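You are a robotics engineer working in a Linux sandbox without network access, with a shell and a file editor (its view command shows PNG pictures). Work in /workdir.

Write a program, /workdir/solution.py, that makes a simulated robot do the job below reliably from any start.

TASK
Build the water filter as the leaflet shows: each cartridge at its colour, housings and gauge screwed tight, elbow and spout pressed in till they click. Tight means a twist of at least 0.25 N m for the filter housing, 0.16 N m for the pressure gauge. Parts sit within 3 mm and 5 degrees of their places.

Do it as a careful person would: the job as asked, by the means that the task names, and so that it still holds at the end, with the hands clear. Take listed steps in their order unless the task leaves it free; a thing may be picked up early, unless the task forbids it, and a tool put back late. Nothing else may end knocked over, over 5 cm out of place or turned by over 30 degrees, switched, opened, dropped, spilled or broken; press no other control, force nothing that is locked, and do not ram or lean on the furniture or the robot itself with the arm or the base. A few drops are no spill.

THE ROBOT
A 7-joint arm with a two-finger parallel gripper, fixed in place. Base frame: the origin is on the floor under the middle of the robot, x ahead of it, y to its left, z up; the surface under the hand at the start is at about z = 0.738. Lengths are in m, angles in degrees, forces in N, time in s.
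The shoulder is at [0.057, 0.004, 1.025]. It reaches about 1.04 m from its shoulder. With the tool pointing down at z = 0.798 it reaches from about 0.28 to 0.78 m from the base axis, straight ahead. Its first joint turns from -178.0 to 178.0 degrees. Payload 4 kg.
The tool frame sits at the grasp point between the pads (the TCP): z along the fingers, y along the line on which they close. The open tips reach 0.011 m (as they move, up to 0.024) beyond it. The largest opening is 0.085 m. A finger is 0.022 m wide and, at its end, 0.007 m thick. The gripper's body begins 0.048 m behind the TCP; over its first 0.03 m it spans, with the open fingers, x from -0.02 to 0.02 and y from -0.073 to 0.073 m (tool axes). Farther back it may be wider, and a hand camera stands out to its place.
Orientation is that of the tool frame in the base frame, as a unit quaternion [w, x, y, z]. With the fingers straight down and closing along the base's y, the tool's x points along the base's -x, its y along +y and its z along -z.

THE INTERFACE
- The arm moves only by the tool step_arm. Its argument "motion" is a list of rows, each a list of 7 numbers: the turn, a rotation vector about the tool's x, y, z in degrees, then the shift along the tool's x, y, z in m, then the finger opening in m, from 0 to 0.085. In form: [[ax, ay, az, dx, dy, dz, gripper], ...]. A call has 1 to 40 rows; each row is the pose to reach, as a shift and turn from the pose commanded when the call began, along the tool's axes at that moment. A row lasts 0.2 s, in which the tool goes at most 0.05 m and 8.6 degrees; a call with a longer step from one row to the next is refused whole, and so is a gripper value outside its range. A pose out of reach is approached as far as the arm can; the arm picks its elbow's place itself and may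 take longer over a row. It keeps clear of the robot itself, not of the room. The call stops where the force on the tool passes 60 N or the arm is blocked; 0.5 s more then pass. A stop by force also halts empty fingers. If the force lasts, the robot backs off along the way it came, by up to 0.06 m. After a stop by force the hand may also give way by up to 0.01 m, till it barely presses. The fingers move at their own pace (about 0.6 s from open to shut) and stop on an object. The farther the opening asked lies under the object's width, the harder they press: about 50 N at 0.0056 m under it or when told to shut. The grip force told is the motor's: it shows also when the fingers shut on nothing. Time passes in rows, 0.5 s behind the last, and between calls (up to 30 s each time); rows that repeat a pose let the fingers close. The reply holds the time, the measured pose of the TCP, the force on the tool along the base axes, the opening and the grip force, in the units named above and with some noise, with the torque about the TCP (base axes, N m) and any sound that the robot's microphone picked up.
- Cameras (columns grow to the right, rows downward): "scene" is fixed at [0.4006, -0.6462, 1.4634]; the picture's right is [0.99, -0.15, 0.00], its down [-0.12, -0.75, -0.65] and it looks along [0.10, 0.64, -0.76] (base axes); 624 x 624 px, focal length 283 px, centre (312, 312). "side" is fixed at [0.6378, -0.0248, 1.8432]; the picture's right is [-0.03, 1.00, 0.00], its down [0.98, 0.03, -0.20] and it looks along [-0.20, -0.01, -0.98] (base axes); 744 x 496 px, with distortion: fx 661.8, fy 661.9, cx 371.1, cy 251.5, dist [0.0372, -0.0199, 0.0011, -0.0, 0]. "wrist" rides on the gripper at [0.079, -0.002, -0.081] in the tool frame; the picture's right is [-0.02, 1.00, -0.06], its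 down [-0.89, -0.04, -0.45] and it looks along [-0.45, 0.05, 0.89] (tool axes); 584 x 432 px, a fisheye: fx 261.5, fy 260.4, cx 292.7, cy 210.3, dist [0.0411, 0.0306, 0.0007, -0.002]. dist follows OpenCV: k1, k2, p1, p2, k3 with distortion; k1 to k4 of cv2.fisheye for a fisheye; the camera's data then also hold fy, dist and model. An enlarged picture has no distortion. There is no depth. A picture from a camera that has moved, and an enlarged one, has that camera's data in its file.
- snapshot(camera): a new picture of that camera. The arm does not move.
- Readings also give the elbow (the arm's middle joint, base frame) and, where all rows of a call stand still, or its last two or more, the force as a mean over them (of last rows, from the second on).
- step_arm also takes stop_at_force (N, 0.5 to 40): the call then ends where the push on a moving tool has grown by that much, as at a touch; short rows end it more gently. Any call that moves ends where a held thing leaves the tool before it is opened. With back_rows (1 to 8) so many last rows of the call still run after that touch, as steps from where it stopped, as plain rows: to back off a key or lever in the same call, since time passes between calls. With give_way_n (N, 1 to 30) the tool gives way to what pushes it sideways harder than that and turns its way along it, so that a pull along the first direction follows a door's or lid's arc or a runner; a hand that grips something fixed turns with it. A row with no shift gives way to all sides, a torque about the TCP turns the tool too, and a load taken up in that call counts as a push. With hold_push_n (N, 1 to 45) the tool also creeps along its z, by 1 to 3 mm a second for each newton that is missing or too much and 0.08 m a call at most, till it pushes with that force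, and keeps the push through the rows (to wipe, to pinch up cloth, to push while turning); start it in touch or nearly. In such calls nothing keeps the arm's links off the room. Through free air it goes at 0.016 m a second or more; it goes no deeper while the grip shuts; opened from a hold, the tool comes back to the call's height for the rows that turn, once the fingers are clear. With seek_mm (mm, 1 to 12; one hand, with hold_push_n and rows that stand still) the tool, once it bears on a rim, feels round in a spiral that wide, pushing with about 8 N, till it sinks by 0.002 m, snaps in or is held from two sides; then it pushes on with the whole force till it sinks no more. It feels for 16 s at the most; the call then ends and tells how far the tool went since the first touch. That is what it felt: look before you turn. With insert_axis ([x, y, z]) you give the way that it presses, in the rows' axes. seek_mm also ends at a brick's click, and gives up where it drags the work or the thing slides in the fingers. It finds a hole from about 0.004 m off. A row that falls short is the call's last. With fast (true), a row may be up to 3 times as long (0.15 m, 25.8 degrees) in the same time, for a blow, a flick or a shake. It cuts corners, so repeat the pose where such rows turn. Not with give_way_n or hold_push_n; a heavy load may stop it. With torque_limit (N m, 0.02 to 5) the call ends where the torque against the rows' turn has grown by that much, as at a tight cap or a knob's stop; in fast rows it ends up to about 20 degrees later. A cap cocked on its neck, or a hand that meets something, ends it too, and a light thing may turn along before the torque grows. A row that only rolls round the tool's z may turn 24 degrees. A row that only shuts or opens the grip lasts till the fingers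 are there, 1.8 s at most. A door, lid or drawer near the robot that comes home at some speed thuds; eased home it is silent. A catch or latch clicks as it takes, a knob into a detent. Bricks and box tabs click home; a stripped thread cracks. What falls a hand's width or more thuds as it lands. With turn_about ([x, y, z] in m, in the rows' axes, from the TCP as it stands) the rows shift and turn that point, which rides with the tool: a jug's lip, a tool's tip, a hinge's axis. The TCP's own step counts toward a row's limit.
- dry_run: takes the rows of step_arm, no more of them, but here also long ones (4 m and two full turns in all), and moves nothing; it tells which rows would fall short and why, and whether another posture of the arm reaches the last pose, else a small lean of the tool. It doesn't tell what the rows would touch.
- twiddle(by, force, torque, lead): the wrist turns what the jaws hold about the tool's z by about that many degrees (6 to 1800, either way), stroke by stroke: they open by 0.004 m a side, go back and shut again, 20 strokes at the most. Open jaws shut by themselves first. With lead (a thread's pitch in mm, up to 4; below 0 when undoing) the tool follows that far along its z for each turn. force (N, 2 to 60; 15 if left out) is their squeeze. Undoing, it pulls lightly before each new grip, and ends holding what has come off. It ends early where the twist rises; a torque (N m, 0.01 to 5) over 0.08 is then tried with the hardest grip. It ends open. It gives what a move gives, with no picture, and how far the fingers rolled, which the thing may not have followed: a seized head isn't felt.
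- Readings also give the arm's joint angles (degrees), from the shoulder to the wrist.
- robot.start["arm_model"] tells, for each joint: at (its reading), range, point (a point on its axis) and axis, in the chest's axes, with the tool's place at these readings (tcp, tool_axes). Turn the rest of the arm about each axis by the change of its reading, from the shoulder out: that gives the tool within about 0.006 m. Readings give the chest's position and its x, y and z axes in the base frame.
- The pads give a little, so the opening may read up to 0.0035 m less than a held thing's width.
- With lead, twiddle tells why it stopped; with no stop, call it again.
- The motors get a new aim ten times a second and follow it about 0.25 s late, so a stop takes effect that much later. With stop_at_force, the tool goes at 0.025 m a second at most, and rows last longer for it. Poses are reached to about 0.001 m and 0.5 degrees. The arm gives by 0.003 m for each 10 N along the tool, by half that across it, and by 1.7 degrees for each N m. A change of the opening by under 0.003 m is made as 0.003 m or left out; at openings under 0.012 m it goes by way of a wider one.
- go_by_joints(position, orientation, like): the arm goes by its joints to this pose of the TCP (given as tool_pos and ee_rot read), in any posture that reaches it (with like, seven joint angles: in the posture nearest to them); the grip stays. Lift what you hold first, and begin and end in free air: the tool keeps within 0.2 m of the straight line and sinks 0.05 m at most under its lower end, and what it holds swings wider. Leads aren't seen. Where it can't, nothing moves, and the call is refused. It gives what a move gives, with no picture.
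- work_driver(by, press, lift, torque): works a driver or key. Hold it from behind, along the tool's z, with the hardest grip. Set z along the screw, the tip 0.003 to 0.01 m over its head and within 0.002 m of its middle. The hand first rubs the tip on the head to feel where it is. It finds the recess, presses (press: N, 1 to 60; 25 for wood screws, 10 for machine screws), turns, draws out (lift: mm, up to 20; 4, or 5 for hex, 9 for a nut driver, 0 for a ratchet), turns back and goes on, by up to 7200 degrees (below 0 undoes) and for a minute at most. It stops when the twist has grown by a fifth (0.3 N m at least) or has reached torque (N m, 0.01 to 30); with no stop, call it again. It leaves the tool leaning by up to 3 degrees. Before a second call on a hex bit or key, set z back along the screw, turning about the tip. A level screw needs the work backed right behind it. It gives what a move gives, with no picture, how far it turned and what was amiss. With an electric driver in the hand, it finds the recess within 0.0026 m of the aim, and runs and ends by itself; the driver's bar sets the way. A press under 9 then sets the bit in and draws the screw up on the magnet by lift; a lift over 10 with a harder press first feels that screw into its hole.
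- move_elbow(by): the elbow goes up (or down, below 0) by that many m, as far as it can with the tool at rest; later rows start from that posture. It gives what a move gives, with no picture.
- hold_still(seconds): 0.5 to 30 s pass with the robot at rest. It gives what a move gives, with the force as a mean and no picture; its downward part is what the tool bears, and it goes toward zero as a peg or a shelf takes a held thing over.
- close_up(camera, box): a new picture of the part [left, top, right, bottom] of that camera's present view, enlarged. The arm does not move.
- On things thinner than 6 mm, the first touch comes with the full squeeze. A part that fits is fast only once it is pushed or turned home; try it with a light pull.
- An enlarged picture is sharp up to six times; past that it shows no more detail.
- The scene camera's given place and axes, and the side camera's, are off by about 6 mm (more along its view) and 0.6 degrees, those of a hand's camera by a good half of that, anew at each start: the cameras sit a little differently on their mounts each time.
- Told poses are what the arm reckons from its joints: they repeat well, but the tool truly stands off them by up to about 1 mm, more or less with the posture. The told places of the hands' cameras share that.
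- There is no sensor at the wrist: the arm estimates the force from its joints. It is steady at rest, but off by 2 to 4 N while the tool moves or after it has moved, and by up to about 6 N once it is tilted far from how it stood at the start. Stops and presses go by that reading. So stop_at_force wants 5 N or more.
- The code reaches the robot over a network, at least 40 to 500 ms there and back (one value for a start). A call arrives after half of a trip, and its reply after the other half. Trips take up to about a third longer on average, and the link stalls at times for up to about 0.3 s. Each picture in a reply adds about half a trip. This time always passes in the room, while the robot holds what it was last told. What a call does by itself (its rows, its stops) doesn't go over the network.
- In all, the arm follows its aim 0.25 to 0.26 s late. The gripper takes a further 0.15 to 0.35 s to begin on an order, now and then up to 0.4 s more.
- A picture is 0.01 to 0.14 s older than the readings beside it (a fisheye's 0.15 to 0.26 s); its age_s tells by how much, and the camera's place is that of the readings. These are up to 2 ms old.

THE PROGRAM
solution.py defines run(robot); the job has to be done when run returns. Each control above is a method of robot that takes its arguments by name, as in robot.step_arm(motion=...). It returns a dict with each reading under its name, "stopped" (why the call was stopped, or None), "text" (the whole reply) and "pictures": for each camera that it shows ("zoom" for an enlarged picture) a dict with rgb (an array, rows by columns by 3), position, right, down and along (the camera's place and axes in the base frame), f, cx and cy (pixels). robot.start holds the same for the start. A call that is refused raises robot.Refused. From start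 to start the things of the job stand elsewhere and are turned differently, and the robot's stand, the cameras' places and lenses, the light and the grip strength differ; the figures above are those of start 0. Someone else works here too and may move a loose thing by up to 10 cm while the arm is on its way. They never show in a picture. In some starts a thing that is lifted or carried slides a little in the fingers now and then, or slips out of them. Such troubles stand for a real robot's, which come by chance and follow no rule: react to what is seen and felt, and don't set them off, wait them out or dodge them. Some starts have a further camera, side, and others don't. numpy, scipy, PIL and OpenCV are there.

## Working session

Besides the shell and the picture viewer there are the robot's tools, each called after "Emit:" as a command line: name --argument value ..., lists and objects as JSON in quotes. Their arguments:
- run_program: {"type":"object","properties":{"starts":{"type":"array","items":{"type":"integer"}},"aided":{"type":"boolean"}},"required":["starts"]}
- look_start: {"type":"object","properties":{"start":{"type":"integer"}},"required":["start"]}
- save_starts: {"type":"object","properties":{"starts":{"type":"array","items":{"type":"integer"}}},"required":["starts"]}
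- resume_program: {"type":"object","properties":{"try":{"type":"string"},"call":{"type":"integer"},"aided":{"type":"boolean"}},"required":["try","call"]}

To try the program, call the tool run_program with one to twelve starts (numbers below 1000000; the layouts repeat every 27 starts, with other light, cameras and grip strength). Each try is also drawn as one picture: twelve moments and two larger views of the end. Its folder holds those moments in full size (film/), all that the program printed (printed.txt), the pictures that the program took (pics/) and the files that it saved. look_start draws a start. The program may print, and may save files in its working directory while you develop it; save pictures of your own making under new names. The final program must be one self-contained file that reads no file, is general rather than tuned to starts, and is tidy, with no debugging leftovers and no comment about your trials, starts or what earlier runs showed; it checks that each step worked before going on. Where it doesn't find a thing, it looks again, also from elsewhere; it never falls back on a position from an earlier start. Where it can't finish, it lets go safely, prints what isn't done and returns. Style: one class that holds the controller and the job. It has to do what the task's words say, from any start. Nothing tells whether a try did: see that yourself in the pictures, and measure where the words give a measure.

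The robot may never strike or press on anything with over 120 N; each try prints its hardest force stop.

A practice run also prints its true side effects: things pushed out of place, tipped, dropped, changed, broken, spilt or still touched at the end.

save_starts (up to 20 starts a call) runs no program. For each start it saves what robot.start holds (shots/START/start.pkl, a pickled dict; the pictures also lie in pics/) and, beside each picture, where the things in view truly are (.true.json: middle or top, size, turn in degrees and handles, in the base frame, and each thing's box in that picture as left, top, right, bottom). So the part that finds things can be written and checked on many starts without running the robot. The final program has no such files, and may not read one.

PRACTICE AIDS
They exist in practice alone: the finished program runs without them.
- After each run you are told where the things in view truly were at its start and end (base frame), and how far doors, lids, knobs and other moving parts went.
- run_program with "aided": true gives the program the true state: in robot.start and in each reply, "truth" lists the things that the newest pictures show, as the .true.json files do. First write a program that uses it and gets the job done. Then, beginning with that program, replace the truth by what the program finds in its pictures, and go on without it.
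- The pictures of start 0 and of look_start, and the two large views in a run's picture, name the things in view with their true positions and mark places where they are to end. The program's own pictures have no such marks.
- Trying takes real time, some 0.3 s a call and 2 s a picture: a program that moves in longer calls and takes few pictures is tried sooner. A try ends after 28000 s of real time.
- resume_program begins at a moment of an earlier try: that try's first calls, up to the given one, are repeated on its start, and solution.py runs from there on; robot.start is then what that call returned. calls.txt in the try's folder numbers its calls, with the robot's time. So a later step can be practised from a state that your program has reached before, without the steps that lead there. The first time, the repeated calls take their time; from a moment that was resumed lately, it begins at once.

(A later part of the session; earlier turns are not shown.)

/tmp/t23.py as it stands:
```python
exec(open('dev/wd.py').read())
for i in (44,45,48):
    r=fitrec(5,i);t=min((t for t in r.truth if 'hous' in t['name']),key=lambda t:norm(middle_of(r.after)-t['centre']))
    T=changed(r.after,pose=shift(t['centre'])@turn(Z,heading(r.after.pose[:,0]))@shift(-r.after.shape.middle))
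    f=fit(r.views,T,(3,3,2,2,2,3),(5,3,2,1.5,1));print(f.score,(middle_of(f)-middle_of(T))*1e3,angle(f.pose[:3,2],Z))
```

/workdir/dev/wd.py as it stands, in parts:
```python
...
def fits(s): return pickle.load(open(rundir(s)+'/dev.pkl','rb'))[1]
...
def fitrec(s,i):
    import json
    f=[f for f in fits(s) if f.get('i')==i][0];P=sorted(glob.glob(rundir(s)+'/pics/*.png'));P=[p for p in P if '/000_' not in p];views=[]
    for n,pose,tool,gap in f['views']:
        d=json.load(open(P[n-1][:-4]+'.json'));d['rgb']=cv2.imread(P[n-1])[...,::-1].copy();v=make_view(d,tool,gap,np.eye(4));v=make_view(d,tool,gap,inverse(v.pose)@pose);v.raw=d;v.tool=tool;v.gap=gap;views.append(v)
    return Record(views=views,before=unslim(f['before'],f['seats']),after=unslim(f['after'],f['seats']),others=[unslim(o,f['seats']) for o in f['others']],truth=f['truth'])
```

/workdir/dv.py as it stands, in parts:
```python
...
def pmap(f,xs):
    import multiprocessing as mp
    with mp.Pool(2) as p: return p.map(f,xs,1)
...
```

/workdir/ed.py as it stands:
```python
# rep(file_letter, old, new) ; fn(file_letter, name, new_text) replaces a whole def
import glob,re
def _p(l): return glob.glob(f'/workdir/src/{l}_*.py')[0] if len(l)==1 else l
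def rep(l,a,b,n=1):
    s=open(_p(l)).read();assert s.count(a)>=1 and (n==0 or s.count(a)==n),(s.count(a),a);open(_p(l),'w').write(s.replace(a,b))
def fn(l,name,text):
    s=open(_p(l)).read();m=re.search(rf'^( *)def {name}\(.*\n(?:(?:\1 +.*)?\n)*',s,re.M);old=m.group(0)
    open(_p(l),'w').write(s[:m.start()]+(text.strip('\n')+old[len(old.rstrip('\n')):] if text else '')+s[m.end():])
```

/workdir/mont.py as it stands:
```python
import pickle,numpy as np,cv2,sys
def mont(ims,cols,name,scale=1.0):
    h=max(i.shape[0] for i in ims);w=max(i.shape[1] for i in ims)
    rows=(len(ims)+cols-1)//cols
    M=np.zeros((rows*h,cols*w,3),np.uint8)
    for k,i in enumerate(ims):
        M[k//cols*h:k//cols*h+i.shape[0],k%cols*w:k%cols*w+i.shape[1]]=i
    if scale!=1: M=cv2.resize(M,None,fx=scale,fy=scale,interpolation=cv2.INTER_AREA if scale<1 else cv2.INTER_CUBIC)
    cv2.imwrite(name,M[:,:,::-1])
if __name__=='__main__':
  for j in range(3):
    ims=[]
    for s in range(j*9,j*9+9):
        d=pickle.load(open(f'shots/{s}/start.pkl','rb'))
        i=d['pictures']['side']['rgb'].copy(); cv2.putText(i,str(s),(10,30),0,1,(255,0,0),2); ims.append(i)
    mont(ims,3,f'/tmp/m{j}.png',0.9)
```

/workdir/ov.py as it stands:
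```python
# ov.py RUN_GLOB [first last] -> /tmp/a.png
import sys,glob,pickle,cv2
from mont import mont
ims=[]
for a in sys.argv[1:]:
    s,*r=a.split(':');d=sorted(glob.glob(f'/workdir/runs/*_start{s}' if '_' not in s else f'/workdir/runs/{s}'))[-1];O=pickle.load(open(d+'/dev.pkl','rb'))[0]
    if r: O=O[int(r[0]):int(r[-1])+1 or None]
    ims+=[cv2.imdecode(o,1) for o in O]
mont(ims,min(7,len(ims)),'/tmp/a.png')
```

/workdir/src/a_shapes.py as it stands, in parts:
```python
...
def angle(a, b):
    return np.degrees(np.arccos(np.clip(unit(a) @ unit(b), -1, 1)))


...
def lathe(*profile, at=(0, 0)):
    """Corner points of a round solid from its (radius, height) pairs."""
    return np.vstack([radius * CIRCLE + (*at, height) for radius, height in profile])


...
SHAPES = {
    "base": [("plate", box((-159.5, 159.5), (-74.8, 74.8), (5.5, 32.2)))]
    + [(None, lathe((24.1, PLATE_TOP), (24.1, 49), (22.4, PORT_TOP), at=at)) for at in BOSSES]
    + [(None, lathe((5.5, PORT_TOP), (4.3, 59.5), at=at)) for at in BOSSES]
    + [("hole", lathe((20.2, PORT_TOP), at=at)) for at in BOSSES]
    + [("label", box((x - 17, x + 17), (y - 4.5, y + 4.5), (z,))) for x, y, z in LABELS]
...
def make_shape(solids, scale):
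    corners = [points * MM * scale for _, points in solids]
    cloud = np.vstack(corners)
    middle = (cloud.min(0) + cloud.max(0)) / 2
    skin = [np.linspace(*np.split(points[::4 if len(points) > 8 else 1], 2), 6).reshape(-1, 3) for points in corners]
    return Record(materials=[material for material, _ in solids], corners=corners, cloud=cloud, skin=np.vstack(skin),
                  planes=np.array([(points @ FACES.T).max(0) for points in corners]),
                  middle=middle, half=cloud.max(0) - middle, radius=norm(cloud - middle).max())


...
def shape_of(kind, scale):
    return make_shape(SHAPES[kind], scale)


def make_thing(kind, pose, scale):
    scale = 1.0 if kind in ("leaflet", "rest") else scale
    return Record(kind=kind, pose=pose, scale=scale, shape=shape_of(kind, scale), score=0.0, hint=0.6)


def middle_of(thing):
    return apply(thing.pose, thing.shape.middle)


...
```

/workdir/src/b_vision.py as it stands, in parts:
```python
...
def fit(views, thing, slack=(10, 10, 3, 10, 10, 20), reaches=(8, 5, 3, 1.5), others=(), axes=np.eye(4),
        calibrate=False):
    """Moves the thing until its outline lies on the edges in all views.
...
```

```bash
cd /workdir && for s in 13 24 9; do echo "#### $s"; ./lg $s | grep -v 'refit base\|stock' | cut -c1-170; done
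```

```text
#### 13
  58.1 calibrate 12 0.70 s 0.980 [-0.2  3.0  3.2] [ 2.5  3.4 -2.9] err [-0.8 -1.4  2.1] tilt 0.1/0 yaw -4.4/-4.0
 100.5 calibrate 16 0.73 s 0.982 [-2.2  2.2  4.2] [ 2.3  4.4 -3.7] err [-0.4 -0.3  0.5] tilt 0.1/0 yaw -4.4/-4.0
 100.5 == next gauge
 124.4   #0 refit gauge sc 0.81 moved [0.0 0.0 0.1] [-0.0 -0.1  0.3] err [0.2 0.3 1.1] tilt 0.5/0
 124.4  plan gauge 44 0.2 ((0, 0), 0) 1.7s
 133.1   #2 refit gauge sc 0.78 moved [-0.1 -0.1  0.1] [ 0.0 -0.0  0.0] err [0.1 0.1 1.3] tilt 0.5/0
 141.8   #3 load gauge sc 0.72 moved [ 0.1 -0.6  0.3] [-0.1  0.2  0.0] err [ 0.4 -0.8  1.3] tilt 0.3/0
 148.3   #5 load gauge sc 0.65 moved [-0.3  0.0  0.0] [ 0.0 -0.1  0.0] err [0.2 0.3 1.8] tilt 0.3/0
 156.7   #6 refit gauge sc 0.81 moved [-0.2  0.2  1.6] [ 0.1 -0.1 -1.1] err [-0.0  0.3  1.9] tilt 0.1/0
 156.7  twist gauge [-220] -220 cost 1.7 (0, 180) [  4  30   0  99   0  49 108] 1.3s
 166.8   #7 refit gauge sc 0.69 moved [-1.1  0.6 -0.0] [-0.0  0.0  0.0] err [-1.1  0.8  1.9] tilt 0.1/0
 291.1   #8 refit gauge sc 0.78 moved [0.0 0.0 0.3] [ 0.0 -0.1  0.3] err [-0.7  0.1  1.7] tilt 0.3/0
 293.4 CONFIRM gauge (-50, -45.2) {'aside': 0.5, 'above': 0.7, 'lean': 0.3, 'turn': 0.0} True
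 293.4 == next elbow
 302.5   #11 refit elbow sc 0.80 moved [0.0 0.0 0.0] [ 0.5 -0.0  0.0] err [0.4 0.5 0.6] tilt 91.8/90 yaw 144.1/144.0
 302.5  plan elbow 45 10.0 ((25, 180), 90) 0.7s
 308.8   #13 refit elbow sc 0.83 moved [ 0.1 -0.1 -0.1] [ 0.1  0.3 -0.0] err [0.5 0.4 0.4] tilt 91.8/90 yaw 144.4/144.0
 317.2   #14 load elbow sc 0.86 moved [-0.2 -0.5 -0.0] [0.0 0.2 0.1] err [ 1.0 -0.5  0.4] tilt 91.8/89 yaw 144.7/144.0
 326.8   #15 load elbow sc 0.91 moved [-0.6 -0.3 -0.3] [0.0 0.3 0.1] err [-0.3  0.8  0.1] tilt 89.9/88 yaw -103.8/-105.0
 336.2   #16 refit elbow sc 0.89 moved [ 0.2  0.3 -0.8] [ 0.5 -0.4 -0.1] err [-0.2  0.4  0.1] tilt 90.7/90 yaw -104.5/-105.0
 336.2  plan elbow 45 2.6 ((5, 180), 45) 1.3s
 347.3   #17 refit elbow sc 0.81 moved [-0.1 -0.3 -0.0] [-0.1 -0.4  0.0] err [-0.3  0.1  0.1] tilt 90.7/90 yaw -104.9/-105.0
 355.2   #18 load elbow sc 0.83 moved [-0.1 -0.4  0.3] [-0.0 -0.5 -0.5] err [-0.4 -0.4  0.2] tilt 90.9/90 yaw -105.6/-106.0
 368.8   #20 load elbow sc 0.72 moved [-0.4 -0.2  0.3] [0.1 0.4 0.4] err [-0.6  0.4 -0.2] tilt 0.7/1 yaw 2.3/4.0
 377.3   #21 refit elbow sc 0.43 moved [-0.3 -1.0  0.6] [ 0.2  2.3 11.7] err [-3.5  6.7  0.7] tilt 2.5/0 yaw 13.9/41.0
 377.3  twist elbow [-18.3 341.7] -18 cost 0.5 (2, 180) [  6  25   0 111   0  45   7] 1.8s
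 385.6   #22 FAILED elbow sc 0.10 moved [0.0 0.0 0.0] [-0.0  0.0  0.0] err [-3.5  6.7  0.7] tilt 2.5/0 yaw 13.9/41.0
 385.6 SETBACK RuntimeError: the elbow has moved < build mount_next mount_next press reach_for
 432.2 == next elbow
 453.0   #23 refit elbow sc 0.72 moved [ 0.3 -0.4  0.1] [-2.2  0.3 -0.3] err [ 0.7 -0.7  0.0] tilt 7.5/0 yaw 39.8/41.0
 453.0  plan elbow 45 0.8 ((2, 180), 0) 2.5s
 463.3   #25 refit elbow sc 0.65 moved [-0.1  0.1  0.0] [ 0.0 -0.0  0.2] err [ 0.7 -0.6  0.1] tilt 7.5/0 yaw 40.1/41.0
 471.2   #26 load elbow sc 0.74 moved [-0.0 -0.2  0.3] [0.1 0.4 1.4] err [-0.3  0.8  1.3] tilt 7.5/6 yaw 41.6/41.0
 476.1   #28 load elbow sc 0.70 moved [-0.0  0.2  0.2] [ 0.0  0.4 -0.6] err [-0.4  0.7  1.2] tilt 0.5/2 yaw -3.4/-4.0
 485.1   #29 refit elbow sc 0.73 moved [-0.2  0.4  0.2] [-0.3  0.2 -2.0] err [ 0.2 -0.1  0.3] tilt 0.1/0 yaw -4.4/-4.0
 485.1  twist elbow [   1.1 -358.9] 1 cost 0.3 (3, 180) [ 6 34  0 96  0 64  0] 1.5s
 492.6   #30 refit elbow sc 0.68 moved [0.1 0.2 0.0] [-0.0  0.0  0.4] err [0.3 0.1 0.4] tilt 0.2/0 yaw -4.0/-4.0
 519.1   #31 refit elbow sc 0.68 moved [-0.1 -0.1 -0.1] [-0.7  0.0 -0.1] err [ 1.1 -1.2  1.1] tilt 4.2/0 yaw -4.6/-4.0
 521.8 CONFIRM elbow (-128, -45.2) {'aside': 2.5, 'above': 1.2, 'lean': 4.1, 'turn': -1.2} True
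 521.8 == next spout
 528.8   #34 refit spout sc 0.70 moved [0.0 0.0 0.0] [-0.0 -0.0  0.1] err [ 0.6  0.2 -1.8] tilt 5.9/6 yaw 13.2/13.0
 528.8  plan spout 31 0.4 ((0, 180), 0) 0.8s
 535.0   #36 refit spout sc 0.63 moved [ 0.2 -0.9 -0.0] [ 0.1 -0.0  0.2] err [ 0.8 -0.7 -1.8] tilt 5.9/6 yaw 13.4/13.0
 543.3   #37 load spout sc 0.53 moved [-0.1  0.1  0.1] [ 0.1 -0.1  0.4] err [ 0.6 -0.8 -2.0] tilt 5.9/6 yaw 13.5/13.0
 549.9   #39 load spout sc 0.65 moved [-0.2 -0.5 -0.0] [ 0.4  0.0 -0.0] err [ 0.0 -2.4 -0.7] tilt 0.8/3 yaw -2.9/-3.0
 579.2 SETBACK RuntimeError: the spout doesn't go in < build mount_next mount_next put
 579.2 end cpu 56
#### 24
  74.7 calibrate 12 0.79 s 0.994 [-3.3  0.5  4.3] [ 0.0 -1.1 -3.6] err [ 0.7  0.4 -1.3] tilt 0.0/0 yaw -89.2/-89.0
 122.2 calibrate 16 0.80 s 0.993 [-4.1  1.0  3.3] [-0.5 -0.8 -4.1] err [-0.2  0.7  0.2] tilt 0.0/0 yaw -89.2/-89.0
 122.2 == next gauge
 148.5   #0 refit gauge sc 0.72 moved [-0.0  0.0  0.1] [-0.1 -0.0  0.1] err [0.5 0.8 0.0] tilt 179.5/180
 148.5  plan gauge 45 9.6 ((8, 180), 120) 1.9s
 166.1   #2 refit gauge sc 0.64 moved [-0.1 -0.2  0.1] [0.0 0.0 0.0] err [0.4 0.6 0.2] tilt 179.5/180
 177.7   #3 load gauge sc 0.64 moved [0.5 0.2 1.1] [-0.2  0.2  0.1] err [-0.4 -0.2  1.8] tilt 179.5/180
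 195.2   #4 load gauge sc 0.70 moved [ 0.0  0.1 -0.1] [ 0.1  0.3 -0.0] err [ 1.7  0.2 -0.7] tilt 89.9/90
 208.4   #5 refit gauge sc 0.51 moved [ 0.8  1.6 -0.1] [0.0 0.4 0.1] err [ 2.7 -0.1  0.4] tilt 89.3/90
 208.4  plan gauge 45 3.5 ((6, 0), 75) 0.9s
 225.0   #6 refit gauge sc 0.50 moved [-2.0 -0.2 -0.0] [-0.0  0.0 -0.0] err [ 0.7 -0.3  0.4] tilt 89.3/90
 236.7   #7 load gauge sc 0.63 moved [ 0.2 -0.1 -0.2] [ 0.0 -0.3 -0.1] err [0.1 0.4 0.4] tilt 89.4/90
 257.0   #9 load gauge sc 0.63 moved [ 0.1 -0.2 -0.0] [-0.5  0.1 -0.1] err [-0.5  0.6  0.1] tilt 0.5/1
 270.1   #10 refit gauge sc 0.58 moved [-0.1  0.2 -0.0] [ 0.4  1.6 -0.9] err [0.1 0.6 0.4] tilt 1.6/0
 270.1  twist gauge [-220] -220 cost 1.7 (0, 0) [ 27  40   0  78   1  59 110] 1.3s
 288.9   #11 refit gauge sc 0.56 moved [ 0.4 -0.3  0.0] [ 0.0 -0.0  0.0] err [0.5 0.3 0.5] tilt 1.6/0
 413.1   #12 refit gauge sc 0.82 moved [-0.1 -0.0  0.2] [-0.2  0.3 -0.1] err [ 0.4 -0.1  0.7] tilt 0.8/0
 416.7 CONFIRM gauge (-50, -45.2) {'aside': 0.3, 'above': 0.8, 'lean': 0.8, 'turn': 0.0} True
 416.7 == next elbow
 427.5   #15 refit elbow sc 0.81 moved [ 0.0 -0.0  0.0] [-0.2  0.0  0.1] err [ 0.3  0.2 -0.5] tilt 90.9/90 yaw 135.5/136.0
 427.5  plan elbow 45 3.0 ((5, 180), 45) 1.2s
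 446.1   #17 refit elbow sc 0.83 moved [ 0.5  0.3 -0.0] [ 0.1 -0.3 -0.0] err [ 0.8  0.6 -0.6] tilt 90.9/90 yaw 135.8/136.0
 457.4   #18 load elbow sc 0.87 moved [-0.1 -0.0  0.2] [ 0.1 -0.5  0.4] err [ 0.7  0.6 -0.1] tilt 90.9/90 yaw 136.2/136.0
 465.5    REFUSED go_by_joints it found no way there; nothing moved [ 51.2  28.5   0.0 108.0  73.6  34.3  68.8]
 478.1   #20 load elbow sc 0.84 moved [0.2 0.3 0.2] [-0.0 -0.0  0.0] err [ 0.0  0.8 -0.6] tilt 0.3/1 yaw -97.1/-97.0
 490.4   #21 refit elbow sc 0.70 moved [ 0.2 -0.1 -0.2] [-0.3  0.3  3.7] err [-4.3  1.8  0.0] tilt 0.4/0 yaw -93.4/-121.0
 490.4  twist elbow [   4.1 -355.9] 4 cost 0.4 (2, 0) [33 47  0 67  0 65 31] 1.7s
 506.0   #22 refit elbow sc 0.44 moved [-0.6  0.5 -0.0] [ 0.0 -0.0 -0.2] err [-4.9  2.3 -0.0] tilt 0.4/0 yaw -93.6/-121.0
 567.1   #23 refit elbow sc 0.76 moved [ 0.2 -0.2  0.1] [ 1.2 -0.4  0.1] err [ 1.3 -0.5 -0.3] tilt 6.8/0 yaw -118.4/-120.0
 570.9 CONFIRM elbow (-128, -45.2) {'aside': 5.0, 'above': 1.2, 'lean': 6.8, 'turn': -29.2} False
 570.9 SETBACK RuntimeError: the elbow isn't home < build mount_next mount_next confirm confirm
 639.3 == next elbow
 659.5   #26 refit elbow sc 0.79 moved [ 0.2 -0.2  0.0] [ 1.3 -0.4  0.2] err [ 1.5 -0.1  0.5] tilt 6.7/0 yaw -118.4/-120.0
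 659.5  plan elbow 45 0.7 ((2, 0), 0) 2.4s
 669.9   #28 refit elbow sc 0.81 moved [ 0.1  0.0 -0.0] [-0.0 -0.0 -0.2] err [ 1.6 -0.1  0.4] tilt 6.6/0 yaw -118.6/-120.0
 680.9   #29 load elbow sc 0.59 moved [ 0.3 -0.4 -0.0] [ 0.1 -0.0 -0.1] err [ 1.2 -0.5  0.7] tilt 4.9/7 yaw -118.5/-120.0
 686.3   #30 FAILED base sc 0.14 moved [0.0 0.0 0.0] [-0.0  0.0  0.0] err [  0.9  -6.0 -20.8] tilt 0.1/8 yaw -89.2/-89.0
 689.8 SETBACK RuntimeError: the elbow slipped out of the fingers < build mount_next mount_next put hover find_base sweep travel swing note
 689.8 end cpu 50
#### 9
  57.8 calibrate 12 0.78 s 0.960 [ 0.6 -0.3 -0.6] [-0.3  1.8 -2.3] err [0.2 0.1 2.1] tilt 0.1/0 yaw -101.4/-101.0
 102.0 calibrate 16 0.78 s 0.960 [-0.1 -1.6  0.7] [-1.2  2.6 -2.3] err [0.3 0.1 0.5] tilt 0.1/0 yaw -101.4/-101.0
 102.0 == next gauge
 126.5   #0 refit gauge sc 0.59 moved [-0.1 -0.0 -0.2] [-0.1 -0.6  0.1] err [0.3 0.3 0.1] tilt 52.9/56
 126.5  plan gauge 45 1.1 ((2, 0), 15) 1.0s
 135.5   #2 refit gauge sc 0.72 moved [-0.7 -1.4 -0.1] [ 0.3  0.0 -0.2] err [-0.3 -1.1  0.0] tilt 52.9/56
 144.2   #3 load gauge sc 0.55 moved [-0.0 -0.2  0.8] [ 0.0  0.2 -0.1] err [-0.6 -1.9 -0.8] tilt 53.3/56
 154.7   #5 load gauge sc 0.63 moved [0.1 0.1 0.1] [-0.0  0.1  0.1] err [1.1 0.6 2.2] tilt 0.4/3
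 164.8   #6 refit gauge sc 0.46 moved [-1.6 -0.4 -3.0] [-0.9 -2.5 -0.4] err [-1.0  0.3 -2.6] tilt 2.8/0
 164.8  twist gauge [-220] -220 cost 1.8 (0, 0) [ 20  27   0 107   1  42 113] 1.3s
 175.4   #7 refit gauge sc 0.51 moved [ 1.7 -0.4  0.1] [-0.0  0.0 -0.0] err [ 0.7 -0.1 -2.5] tilt 2.8/0
 279.7   #8 refit gauge sc 0.85 moved [-0.0 -0.0  0.2] [-0.1  0.1  0.1] err [0.6 0.1 1.5] tilt 0.2/0
 282.1 CONFIRM gauge (-50, -45.2) {'aside': 0.4, 'above': 1.6, 'lean': 0.2, 'turn': 0.0} True
 282.1 == next elbow
 290.1   #11 refit elbow sc 0.79 moved [ 0.0  0.0 -0.0] [-0.1  0.0  0.1] err [ 0.5 -0.2 -0.2] tilt 89.2/90 yaw 82.6/83.0
 290.1  plan elbow 45 3.9 ((5, 180), 45) 1.0s
 301.0   #13 refit elbow sc 0.84 moved [-1.1  0.5 -0.0] [0.0 0.2 0.0] err [-0.7  0.3 -0.3] tilt 89.2/90 yaw 82.8/83.0
 309.4   #14 load elbow sc 0.83 moved [-0.3  0.3  0.4] [ 0.0 -0.3 -0.3] err [-0.6  0.2  0.6] tilt 89.2/90 yaw 82.6/82.0
 323.1   #16 load elbow sc 0.83 moved [-0.0 -0.0 -0.2] [ 0.1  0.1 -0.0] err [-0.4  0.0 -0.5] tilt 0.0/1 yaw -123.3/-124.0
 332.4   #17 FAILED elbow sc 0.02 moved [0.0 0.0 0.0] [-0.0  0.0  0.0] err [ 4.9 -2.6 -0.4] tilt 0.0/0 yaw -123.3/-96.0
 341.1   #18 refit elbow sc 0.72 moved [ 0.4  0.3 -0.1] [1.2 1.1 0.7] err [ 0.2 -0.7  1.1] tilt 3.0/0 yaw -96.5/-96.0
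 341.1  twist elbow [ -5.0 355.0] -5 cost 0.4 (2, 0) [26 36  0 92 -1 54 35] 2.3s
 352.7   #20 refit elbow sc 0.77 moved [-0.1  1.0 -0.1] [ 0.0 -0.0  0.5] err [0.1 0.3 1.0] tilt 3.0/0 yaw -96.0/-96.0
 387.3   #21 refit elbow sc 0.76 moved [0.1 0.0 0.1] [ 0.5 -0.1 -0.0] err [ 1.3 -1.6  0.1] tilt 5.5/0 yaw -99.7/-101.0
 390.2 CONFIRM elbow (-128, -45.2) {'aside': 3.9, 'above': 2.0, 'lean': 5.6, 'turn': 1.7} False
 390.2 SETBACK RuntimeError: the elbow isn't home < build mount_next mount_next confirm confirm
 439.0 == next elbow
 459.6   #24 refit elbow sc 0.79 moved [ 0.2 -0.1  0.0] [ 1.0 -0.2  0.1] err [ 2.1 -1.0  0.5] tilt 6.4/0 yaw -99.7/-101.0
 459.6  plan elbow 45 0.8 ((2, 0), 0) 3.3s
 471.1   #26 refit elbow sc 0.78 moved [-0.2  0.4 -0.1] [-0.0  0.0 -0.1] err [ 1.9 -0.6  0.4] tilt 6.4/0 yaw -99.8/-101.0
 479.6   #27 load elbow sc 0.71 moved [-1.7 -4.3 -4.9] [-0.4 -0.5  1.8] err [-0.5 -3.8 -5.3] tilt 4.4/7 yaw -98.1/-100.0
 482.4   #28 FAILED base sc 0.11 moved [0.0 0.0 0.0] [-0.0  0.0  0.0] err [ -1.5 -10.0 -23.5] tilt 0.0/10 yaw -101.3/-102.0
 519.5 SETBACK RuntimeError: the base isn't in sight < build mount_next mount_next put hover find_base
 519.5 end cpu 52
```

```bash
cd /workdir && python - <<'E'
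from ed import *
rep('a','points[::4 if len(points) > 8 else 1]','points[::4 if len(points) > 12 else 1]')
E
./lg 13 492 512 | cut -c1-150;  ./lg 13 549 562| cut -c1-150; ./lg 24 506 560 | awk 'NR%3==0' | cut -c1-150; ./py ov.py 13:20:24 13:31:39 24:2:7 9:0:7
```

```text
 492.6 #30 refit elbow sc 0.68 moved [0.1 0.2 0.0] [-0.0 0.0 0.4] err [0.3 0.1 0.4] tilt 0.2/0 yaw -4.0/-4.0
 493.6 .step [-0.1 -0.0 -0.4 0.2 -0.4 4.9 31.2] p [454.1 41.1 859.4] F [ 0.1 -1.3 2.0] Tz 0.2 g 31.1 
 496.7 .step [ 0.0 0.0 -0.0 0.0 0.0 40.0 31.2] {'saf': 8} p [444.0 39.9 821.1] F [-0.5 -1.7 0.3] Tz 0.02 g 31.1 
 497.9 .step [0.0 0.0 0.0 0.0 0.0 0.0 0.0] p [444.1 40.0 821.5] F [-0.4 -2.3 0.9] Tz -0.03 g 17.5 
 498.7 .step [ 0.1 0.1 0.4 -0.1 0.3 0.0 0.0] p [444.0 40.0 821.5] F [-0.8 -2.2 0.3] Tz -0.09 g 17.5 
 499.4 .step [-0.3 0.0 -1.0 -0.0 -0.1 0.0 0.0] p [443.9 40.0 821.5] F [-0.7 -1.0 -0.2] Tz -0.09 g 17.5 
 501.2 .step [0.0 0.0 0.0 0.3 0.0 1.0 0.0] p [444.1 40.0 821.4] F [-0.9 -1.3 2.1] Tz -0.09 g 17.5 
 502.0 .step [ 0.0 0.0 0.0 0.3 -0.0 1.0 0.0] p [444.2 40.1 821.3] F [-1.2 -1.3 4.7] Tz -0.09 g 17.1 
 502.8 .step [ 0.0 0.0 0.0 0.3 -0.0 1.0 0.0] p [444.2 40.0 821.2] F [-1.5 -0.1 7.0] Tz -0.1 g 17.1 
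 503.6 .step [0.0 0.0 0.0 0.3 0.0 1.0 0.0] p [444.2 40.1 821.2] F [-2.2 -1.4 9.2] Tz -0.1 g 17.1 
 504.3 .step [ 0.0 0.0 0.0 0.3 -0.0 1.0 0.0] p [444.2 40.1 821.1] F [-2.1 -0.2 11.4] Tz -0.09 g 17.1 
 505.1 .step [0.0 0.0 0.0 0.3 0.0 1.0 0.0] p [444.2 40.1 821.1] F [-2.5 -0.1 13.7] Tz -0.1 g 17.1 
 505.9 .step [0.0 0.0 0.0 0.3 0.0 1.0 0.0] p [444.2 40.1 821.0] F [-2.9 -0.3 15.8] Tz -0.11 g 17.1 
 506.6 .step [0.0 0.0 0.0 0.3 0.0 1.0 0.0] p [444.3 40.1 821.0] F [-3.3 -0.3 18.0] Tz -0.09 g 17.1 
 507.4 .step [0.0 0.0 0.0 0.3 0.0 1.0 0.0] p [444.3 40.1 820.9] F [-3.8 -0.4 20.2] Tz -0.1 g 17.1 
 508.1 .step [0.0 0.0 0.0 0.3 0.0 1.0 0.0] p [444.1 40.4 819.8] F [-4.2 0.2 20.8] Tz -0.1 g 17.1 HEARD snap 
 508.9 .step [ 0.0 0.0 0.0 -1.6 0.0 -6.1 0.0] p [444.1 40.4 819.8] F [-1.2 -0.3 7.1] Tz -0.1 g 17.1 
 510.5 .step [ 0.0 0.0 0.0 0.0 0.0 0.0 27.1] p [444.0 40.4 819.8] F [-0.7 -2.0 0.0] Tz -0.1 g 27.3 
 549.9 #39 load spout sc 0.65 moved [-0.2 -0.5 -0.0] [ 0.4 0.0 -0.0] err [ 0.0 -2.4 -0.7] tilt 0.8/3 yaw -2.9/-3.0
 551.3 .step [ 0.0 0.4 -0.0 -1.0 0.2 -0.0 0.0] p [688.6 25.0 948.7] F [ 0.4 -1.5 -1.0] Tz 0.05 g 8.8 
 553.7 .step [-0.0 0.0 0.0 -0.5 -0.2 46.1 0.0] {'saf': 8} p [687.7 24.8 920.0] F [ 0.5 -1.7 1.8] Tz -0.04 g 8.8 STOP stopped in row 9: the force on th
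 554.5 .step [-0.0 0.1 0.1 -0.2 0.3 -3.0 0.0] p [688.0 26.0 923.4] F [-0.3 -2.1 0.8] Tz -0.16 g 8.8 
 555.8 .step [-0.0 0.0 0.0 -0.3 -1.3 20.2 0.0] {'saf': 8} p [687.8 25.4 919.9] F [-0.2 -1.7 1.4] Tz -0.04 g 8.8 STOP stopped in row 4: the force on th
 556.5 .step [-0.0 0.1 0.1 0.4 0.3 -3.0 0.0] p [686.8 26.3 922.8] F [-0.4 -0.4 0.1] Tz -0.02 g 8.8 
 557.8 .step [-0.0 0.0 0.0 -1.3 -0.6 20.1 0.0] {'saf': 8} p [686.8 25.7 919.9] F [-0.8 -1.3 1.1] Tz 0.09 g 8.8 STOP stopped in row 4: the force on the
 558.6 .step [ 0.1 -0.4 -0.4 0.6 -0.7 -3.0 0.0] p [687.3 24.4 923.1] F [-0.2 -1.1 0.0] Tz -0.08 g 8.8 
 559.8 .step [-0.0 -0.0 0.0 -1.2 0.6 20.1 0.0] {'saf': 8} p [686.4 24.6 919.7] F [-0.8 0.0 1.2] Tz -0.02 g 8.8 STOP stopped in row 3: the force on the
 560.6 .step [ 0.0 0.0 0.1 -0.5 -1.0 -3.0 0.0] p [688.4 25.4 923.1] F [ 0.1 -0.2 0.6] Tz 0.02 g 8.8 
 561.9 .step [ 0.0 0.0 0.0 -0.1 1.1 19.9 0.0] {'saf': 8} p [687.4 25.3 919.8] F [-1.0 -0.7 1.6] Tz 0.13 g 8.8 STOP stopped in row 4: the force on the 
 511.7 .step [ 0.0 -0.0 -0.0 0.0 0.0 40.0 31.4] {'saf': 8} p [554.8 326.8 826.6] F [-1.5 -0.8 -0.6] Tz 0.15 g 30.8 
 515.9 .step [-0.0 0.0 -4.1 0.0 0.3 0.0 0.0] p [554.6 326.5 827.1] F [-0.4 0.4 -0.6] Tz 0.26 g 17.6 
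 521.1 .step [ 0.0 0.0 0.0 -0.0 -0.0 1.0 0.0] p [554.8 326.2 827.0] F [-0.7 -0.2 4.0] Tz 0.24 g 17.6 
 525.0 .step [ 0.0 0.0 0.0 -0.0 -0.0 1.0 0.0] p [554.8 326.2 826.9] F [-2.0 -1.2 8.5] Tz 0.24 g 17.6 
 529.0 .step [ 0.0 0.0 0.0 -0.0 -0.0 1.0 0.0] p [555.0 326.5 826.9] F [-3.7 -2.3 13.1] Tz 0.25 g 17.6 
 532.8 .step [ 0.0 0.0 0.0 -0.0 -0.0 1.0 0.0] p [555.0 326.5 826.8] F [-5.0 -3.2 17.6] Tz 0.25 g 17.6 
 536.6 .step [ 0.0 0.0 0.0 -0.0 -0.0 1.0 0.0] p [555.1 326.5 826.8] F [-6.3 -4.3 22.2] Tz 0.25 g 17.6 
 540.3 .step [ 0.0 0.0 0.0 -0.0 -0.0 1.0 0.0] p [555.2 326.6 826.7] F [-7.5 -4.9 25.4] Tz 0.26 g 17.6 
 544.1 .step [ 0.0 0.0 0.0 -0.0 -0.0 1.0 0.0] p [555.2 326.6 826.6] F [-8.9 -6.1 29.8] Tz 0.27 g 17.6 
 548.0 .step [ 0.0 0.0 0.0 -0.0 -0.0 1.0 0.0] p [555.0 327.2 826.2] F [-10.0 -5.6 33.8] Tz 0.27 g 17.6 
 551.8 .step [ 0.0 0.0 0.0 -0.0 -0.0 1.0 0.0] p [555.0 327.4 823.7] F [-10.9 -6.3 34.0] Tz 0.33 g 17.6 HEARD snap 
 557.4 .step [ -0.0 -0.0 -0.0 -0.2 -0.0 -44.9 27.6] p [554.3 326.1 855.7] F [-1.0 -0.5 -1.5] Tz 0.07 g 28.0 
```

View /tmp/a.png

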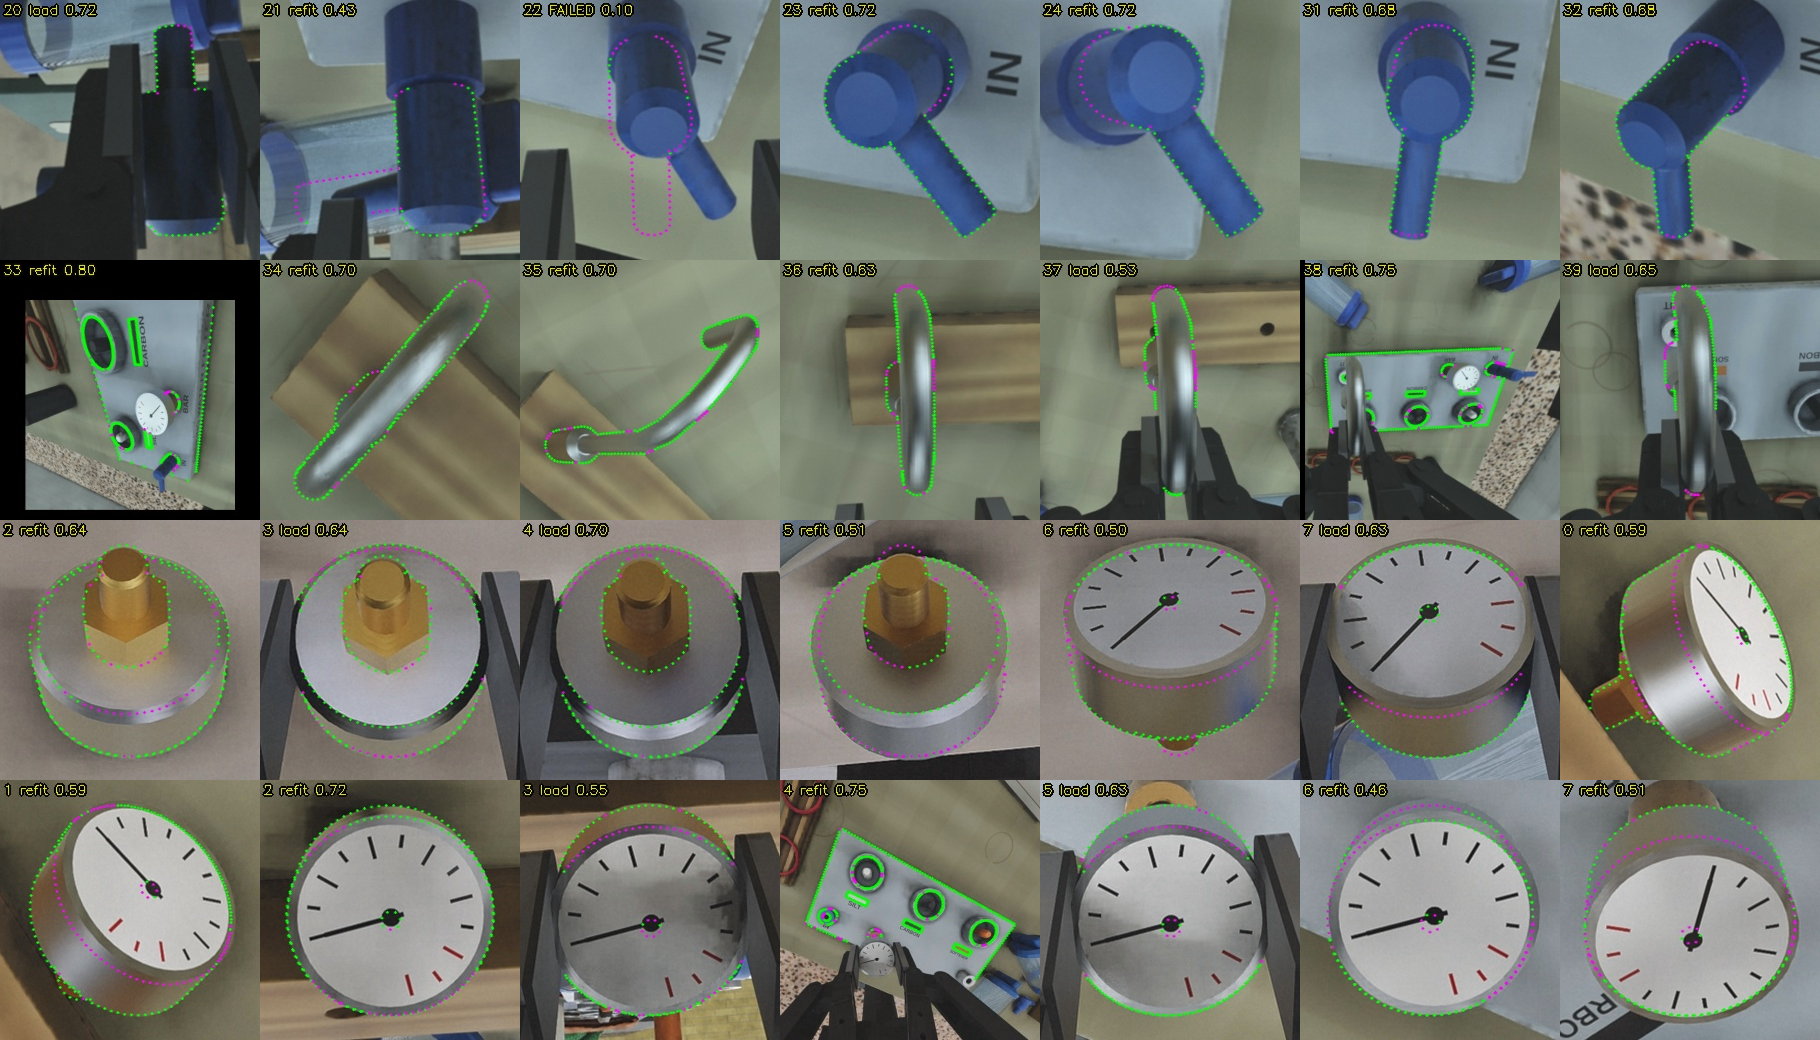

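```bash
cd /workdir && ./py /tmp/t23.py; cat > /tmp/t24.py <<'E'
exec(open('dev/wd.py').read())
R=[fitrec(s,f['i']) for s in (13,24,9) for f in fits(s) if 'i' in f and f['after'][0]=='gauge']
def model(p):
    return [("steel", lathe((p['rb'],p['zb']),(p['r'],p['zb']+2),(p['r'],p['zt']),(p['rd'],p['zd']-.3))),("dial",lathe((p['rd'],p['zd']))),("hole",lathe((p['rh'],p['zh']))),("back",lathe((p['rb'],p['zb']))),
      ("brass",lathe((3.6,0),(p['rs'],1),(p['rs'],14))),("brass",lathe((p['rx'],p['zx']),(p['rx'],p['zb'])))]
def ev(p,show=False):
    SHAPES['gauge']=model(p);shape_of.cache_clear();S=[]
    for r in R:
        f=fit(r.views,make_thing('gauge',r.after.pose,r.after.scale),(2,2,2,2,2,2),(2,1.5,1),r.others);S.append(f.score)
        if show:
            t=[t for t in r.truth if 'gauge' in t['name']][0];print(round(f.score,2),((middle_of(f)-t['centre'])*1e3).round(1),round(angle(f.pose[:3,2],Z)-t['tilt'],1),end=' | ')
    return np.mean(S)
p=dict(r=20,rb=18,zb=22.8,zt=37,rd=18.4,zd=39.3,rh=1.6,zh=40,rs=4.4,rx=8.2,zx=13)
for it in range(2):
  for k in p:
    vs=[p[k]+d/(1+it) for d in(-.8,-.4,0,.4,.8)];S=pmap(ev,[{**p,k:v} for v in vs]);p[k]=round(vs[int(np.argmax(S))],2)
    if it: print(k,p[k],np.round(S,3))
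ev(p,True)
E
time ./py /tmp/t24.py
```

```text
0.6805858717697454 [-0.1722 -0.8198  0.243 ] 2.2858744420181587
0.8049953638437836 [ 0.9351 -0.8604 -0.2754] 0.4367722632276584
0.843312946655485 [ 1.3772 -0.2656 -0.0626] 0.1462159718393665
r 20.4 [0.667 0.678 0.695 0.676 0.652]
rb 18.0 [0.686 0.691 0.695 0.69  0.683]
zb 21.8 [0.693 0.695 0.695 0.695 0.69 ]
zt 36.6 [0.687 0.691 0.695 0.698 0.701]
rd 18.2 [0.659 0.684 0.701 0.707 0.703]
zd 39.9 [0.702 0.706 0.707 0.708 0.705]
rh 1.8 [0.688 0.7   0.708 0.713 0.705]
zh 39.0 [0.709 0.713 0.713 0.711 0.709]
rs 4.4 [0.71  0.712 0.713 0.713 0.711]
rx 8.2 [0.71  0.713 0.713 0.712 0.707]
zx 12.4 [0.714 0.714 0.713 0.713 0.712]
0.58 [0.1 0.3 1.5] 0.8 | 0.65 [0.  0.2 2.3] 1.7 | 0.64 [ 0.5 -1.   2. ] 0.6 | 0.66 [0.4 0.5 2.6] 1.1 | 0.71 [-0.2  0.2  2.8] 1.3 | 0.65 [-1.3  0.4  0.4] 0.8 | 0.6 [-0.7 -0.   2. ] 0.6 | 0.75 [ 0.5  0.8 -0.2] -0.5 | 0.72 [ 0.7  0.7 -0.2] -0.1 | 0.74 [-0.2  0.   0.7] -0.1 | 0.73 [ 0.5  0.4 -0.9] -0.6 | 0.62 [1.7 0.1 0.4] -1.1 | 0.76 [ 0.9 -0.4 -0.8] -0.1 | 0.84 [ 0.7  0.3 -0.7] -0.2 | 0.87 [ 0.5  0.3 -0.5] -0.6 | 0.82 [ 1.3  0.4 -0.1] 0.3 | 0.74 [ 0.6  0.3 -1. ] 0.6 | 0.59 [ 0.4 -0.1  1. ] 0.8 | 0.8 [ 0.3  0.1 -0.1] -0.3 | 0.77 [-0.3  0.   0.1] -1.5 | 0.68 [-0.8 -2.8  0.1] -0.8 | 0.75 [0.7 0.5 2.8] -0.8 | 0.72 [ 0.  -0.1 -2. ] 1.1 | 0.81 [ 1.  -0.6 -2. ] 1.4 | 0.63 [0.5 0.1 1.9] 0.6 | 
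real	0m30.217s
user	0m48.379s
sys	0m1.229s
```

```bash
cd /workdir && for s in 13 24 9; do ./lg $s 0 999 | grep -A5 'torque grew' | sed "s/{'hold.*}/H/; s/\[ *0.0 0.0 /[/; s/ 0.0 0.0 0.0 / /" | cut -c1-120; ./lg $s 0 999 | grep -c hold_push; echo; done; grep -h -i 'crack' runs/021*/log.txt | head -3
```

```text
 208.7 .step [220.0 0.0] H p [511.6 38.4 827.6] F [ 0.7 -2.0 0.8] Tz 0.14 g 39.2 STOP stopped in row 15: the torque grew
 209.9 .step [2.0 0.0] p [511.6 38.4 827.5] F [ 0.5 -2.7 0.1] Tz 0.16 g 39.2 
 211.0 .step [2.0 0.0] p [511.6 38.4 827.5] F [ 0.1 -1.8 1.2] Tz 0.09 g 39.2 
 212.2 .step [2.0 0.0] p [511.6 38.4 827.5] F [-0.9 -2.0 2.1] Tz 0.08 g 39.2 
 213.4 .step [2.0 0.0] p [511.6 38.4 827.5] F [-1.2 -1.8 3.4] Tz 0.09 g 39.2 
 214.5 .step [2.0 0.0] p [511.6 38.4 827.5] F [-0.2 -2.2 3.1] Tz 0.01 g 39.2 
--
 248.0 .step [220.0 0.0] H p [512.3 37.4 825.3] F [ 0.5 -0.8 2.1] Tz 0.28 g 39.2 STOP stopped in row 18: the torque grew
 249.2 .step [2.0 0.0] p [512.3 37.4 825.3] F [-0.8 -1.6 1.3] Tz 0.24 g 39.2 
 250.4 .step [2.0 0.0] p [512.3 37.4 825.3] F [-0.6 -1.0 2.2] Tz 0.19 g 39.2 
 251.5 .step [2.0 0.0] p [512.3 37.4 825.3] F [-0.3 -1.2 2.0] Tz 0.15 g 39.2 
 252.7 .step [2.0 0.0] p [512.2 37.4 825.3] F [-0.3 -1.1 1.6] Tz 0.2 g 39.2 
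 253.9 .step [2.0 0.0] p [512.2 37.3 825.3] F [ 0.4 -1.3 1.7] Tz 0.25 g 39.2 
--
 273.7 .step [220.0 0.0] H p [511.7 39.0 824.8] F [2.1 1.0 0.8] Tz -0.36 g 38.8 STOP stopped in row 23: the torque grew 
 274.9 .step [2.0 0.0] p [511.7 39.0 824.8] F [1.2 1.1 0.9] Tz 0.22 g 38.8 
 276.1 .step [2.0 0.0] p [511.7 38.9 824.8] F [1.8 1.6 1.0] Tz 0.23 g 38.8 
 277.2 .step [2.0 0.0] p [511.8 38.9 824.8] F [1.3 1.5 0.5] Tz 0.53 g 38.8 
 278.4 .step [0.0 48.8] p [511.5 37.8 824.7] F [ 0.2 -1.7 1.1] Tz 0.07 g 48.3 
 280.0 .step [ -0.0 0.0 -0.0 0.0 0.0 -45.0 48.8] p [511.7 37.3 870.2] F [-0.4 -1.2 0.9] Tz -0.14 g 48.3 
6

 395.4 .step [220.0 0.0] H p [556.6 252.9 825.8] F [-1.0 -0.2 -1.2] Tz -0.03 g 39.2 STOP stopped in row 18: the torque g
 397.1 .step [2.0 0.0] p [556.6 252.9 825.8] F [-0.4 -0.8 -1.4] Tz 0.46 g 39.2 
 398.7 .step [2.0 0.0] p [556.6 252.9 825.8] F [ 0.6 -1.8 -1.1] Tz 0.49 g 39.2 
 400.4 .step [0.0 49.2] p [556.6 253.0 825.8] F [ 0.4 -1.2 -1.1] Tz 0.21 g 49.6 
 402.4 .step [ -0.0 -0.0 0.4 -0.0 -0.1 -45.0 49.2] p [555.9 254.0 870.8] F [-0.7 -0.7 -0.8] Tz 0.12 g 49.6 
 405.8 .go_b [ 45 27 0 92 23 59 -29] p [472.3 274.4 955.0] F [-0.6 0.4 -1.3] Tz 0.25 g 49.6 
6

 263.9 .step [220.0 0.0] H p [470.2 149.2 809.9] F [ 0.4 1.4 -2.1] Tz -0.32 g 38.3 STOP stopped in row 15: the torque gr
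 265.1 .step [2.0 0.0] p [470.2 149.2 809.9] F [ 1.0 -0.2 -2.2] Tz 0.22 g 38.3 
 266.3 .step [2.0 0.0] p [470.2 149.2 809.9] F [ 1.7 0.1 -2.1] Tz 0.23 g 38.3 
 267.5 .step [2.0 0.0] p [470.2 149.2 809.8] F [ 1.2 0.0 -1.2] Tz 0.38 g 38.3 
 268.7 .step [0.0 48.3] p [470.3 149.6 809.8] F [ 0.5 -0.1 -1.7] Tz 0.02 g 48.4 
 270.4 .step [ 0.2 -0.0 0.6 0.1 -0.3 -44.9 48.3] p [468.7 149.6 854.4] F [ 0.6 -0.2 -2.3] Tz -0.12 g 48.4 
6
```

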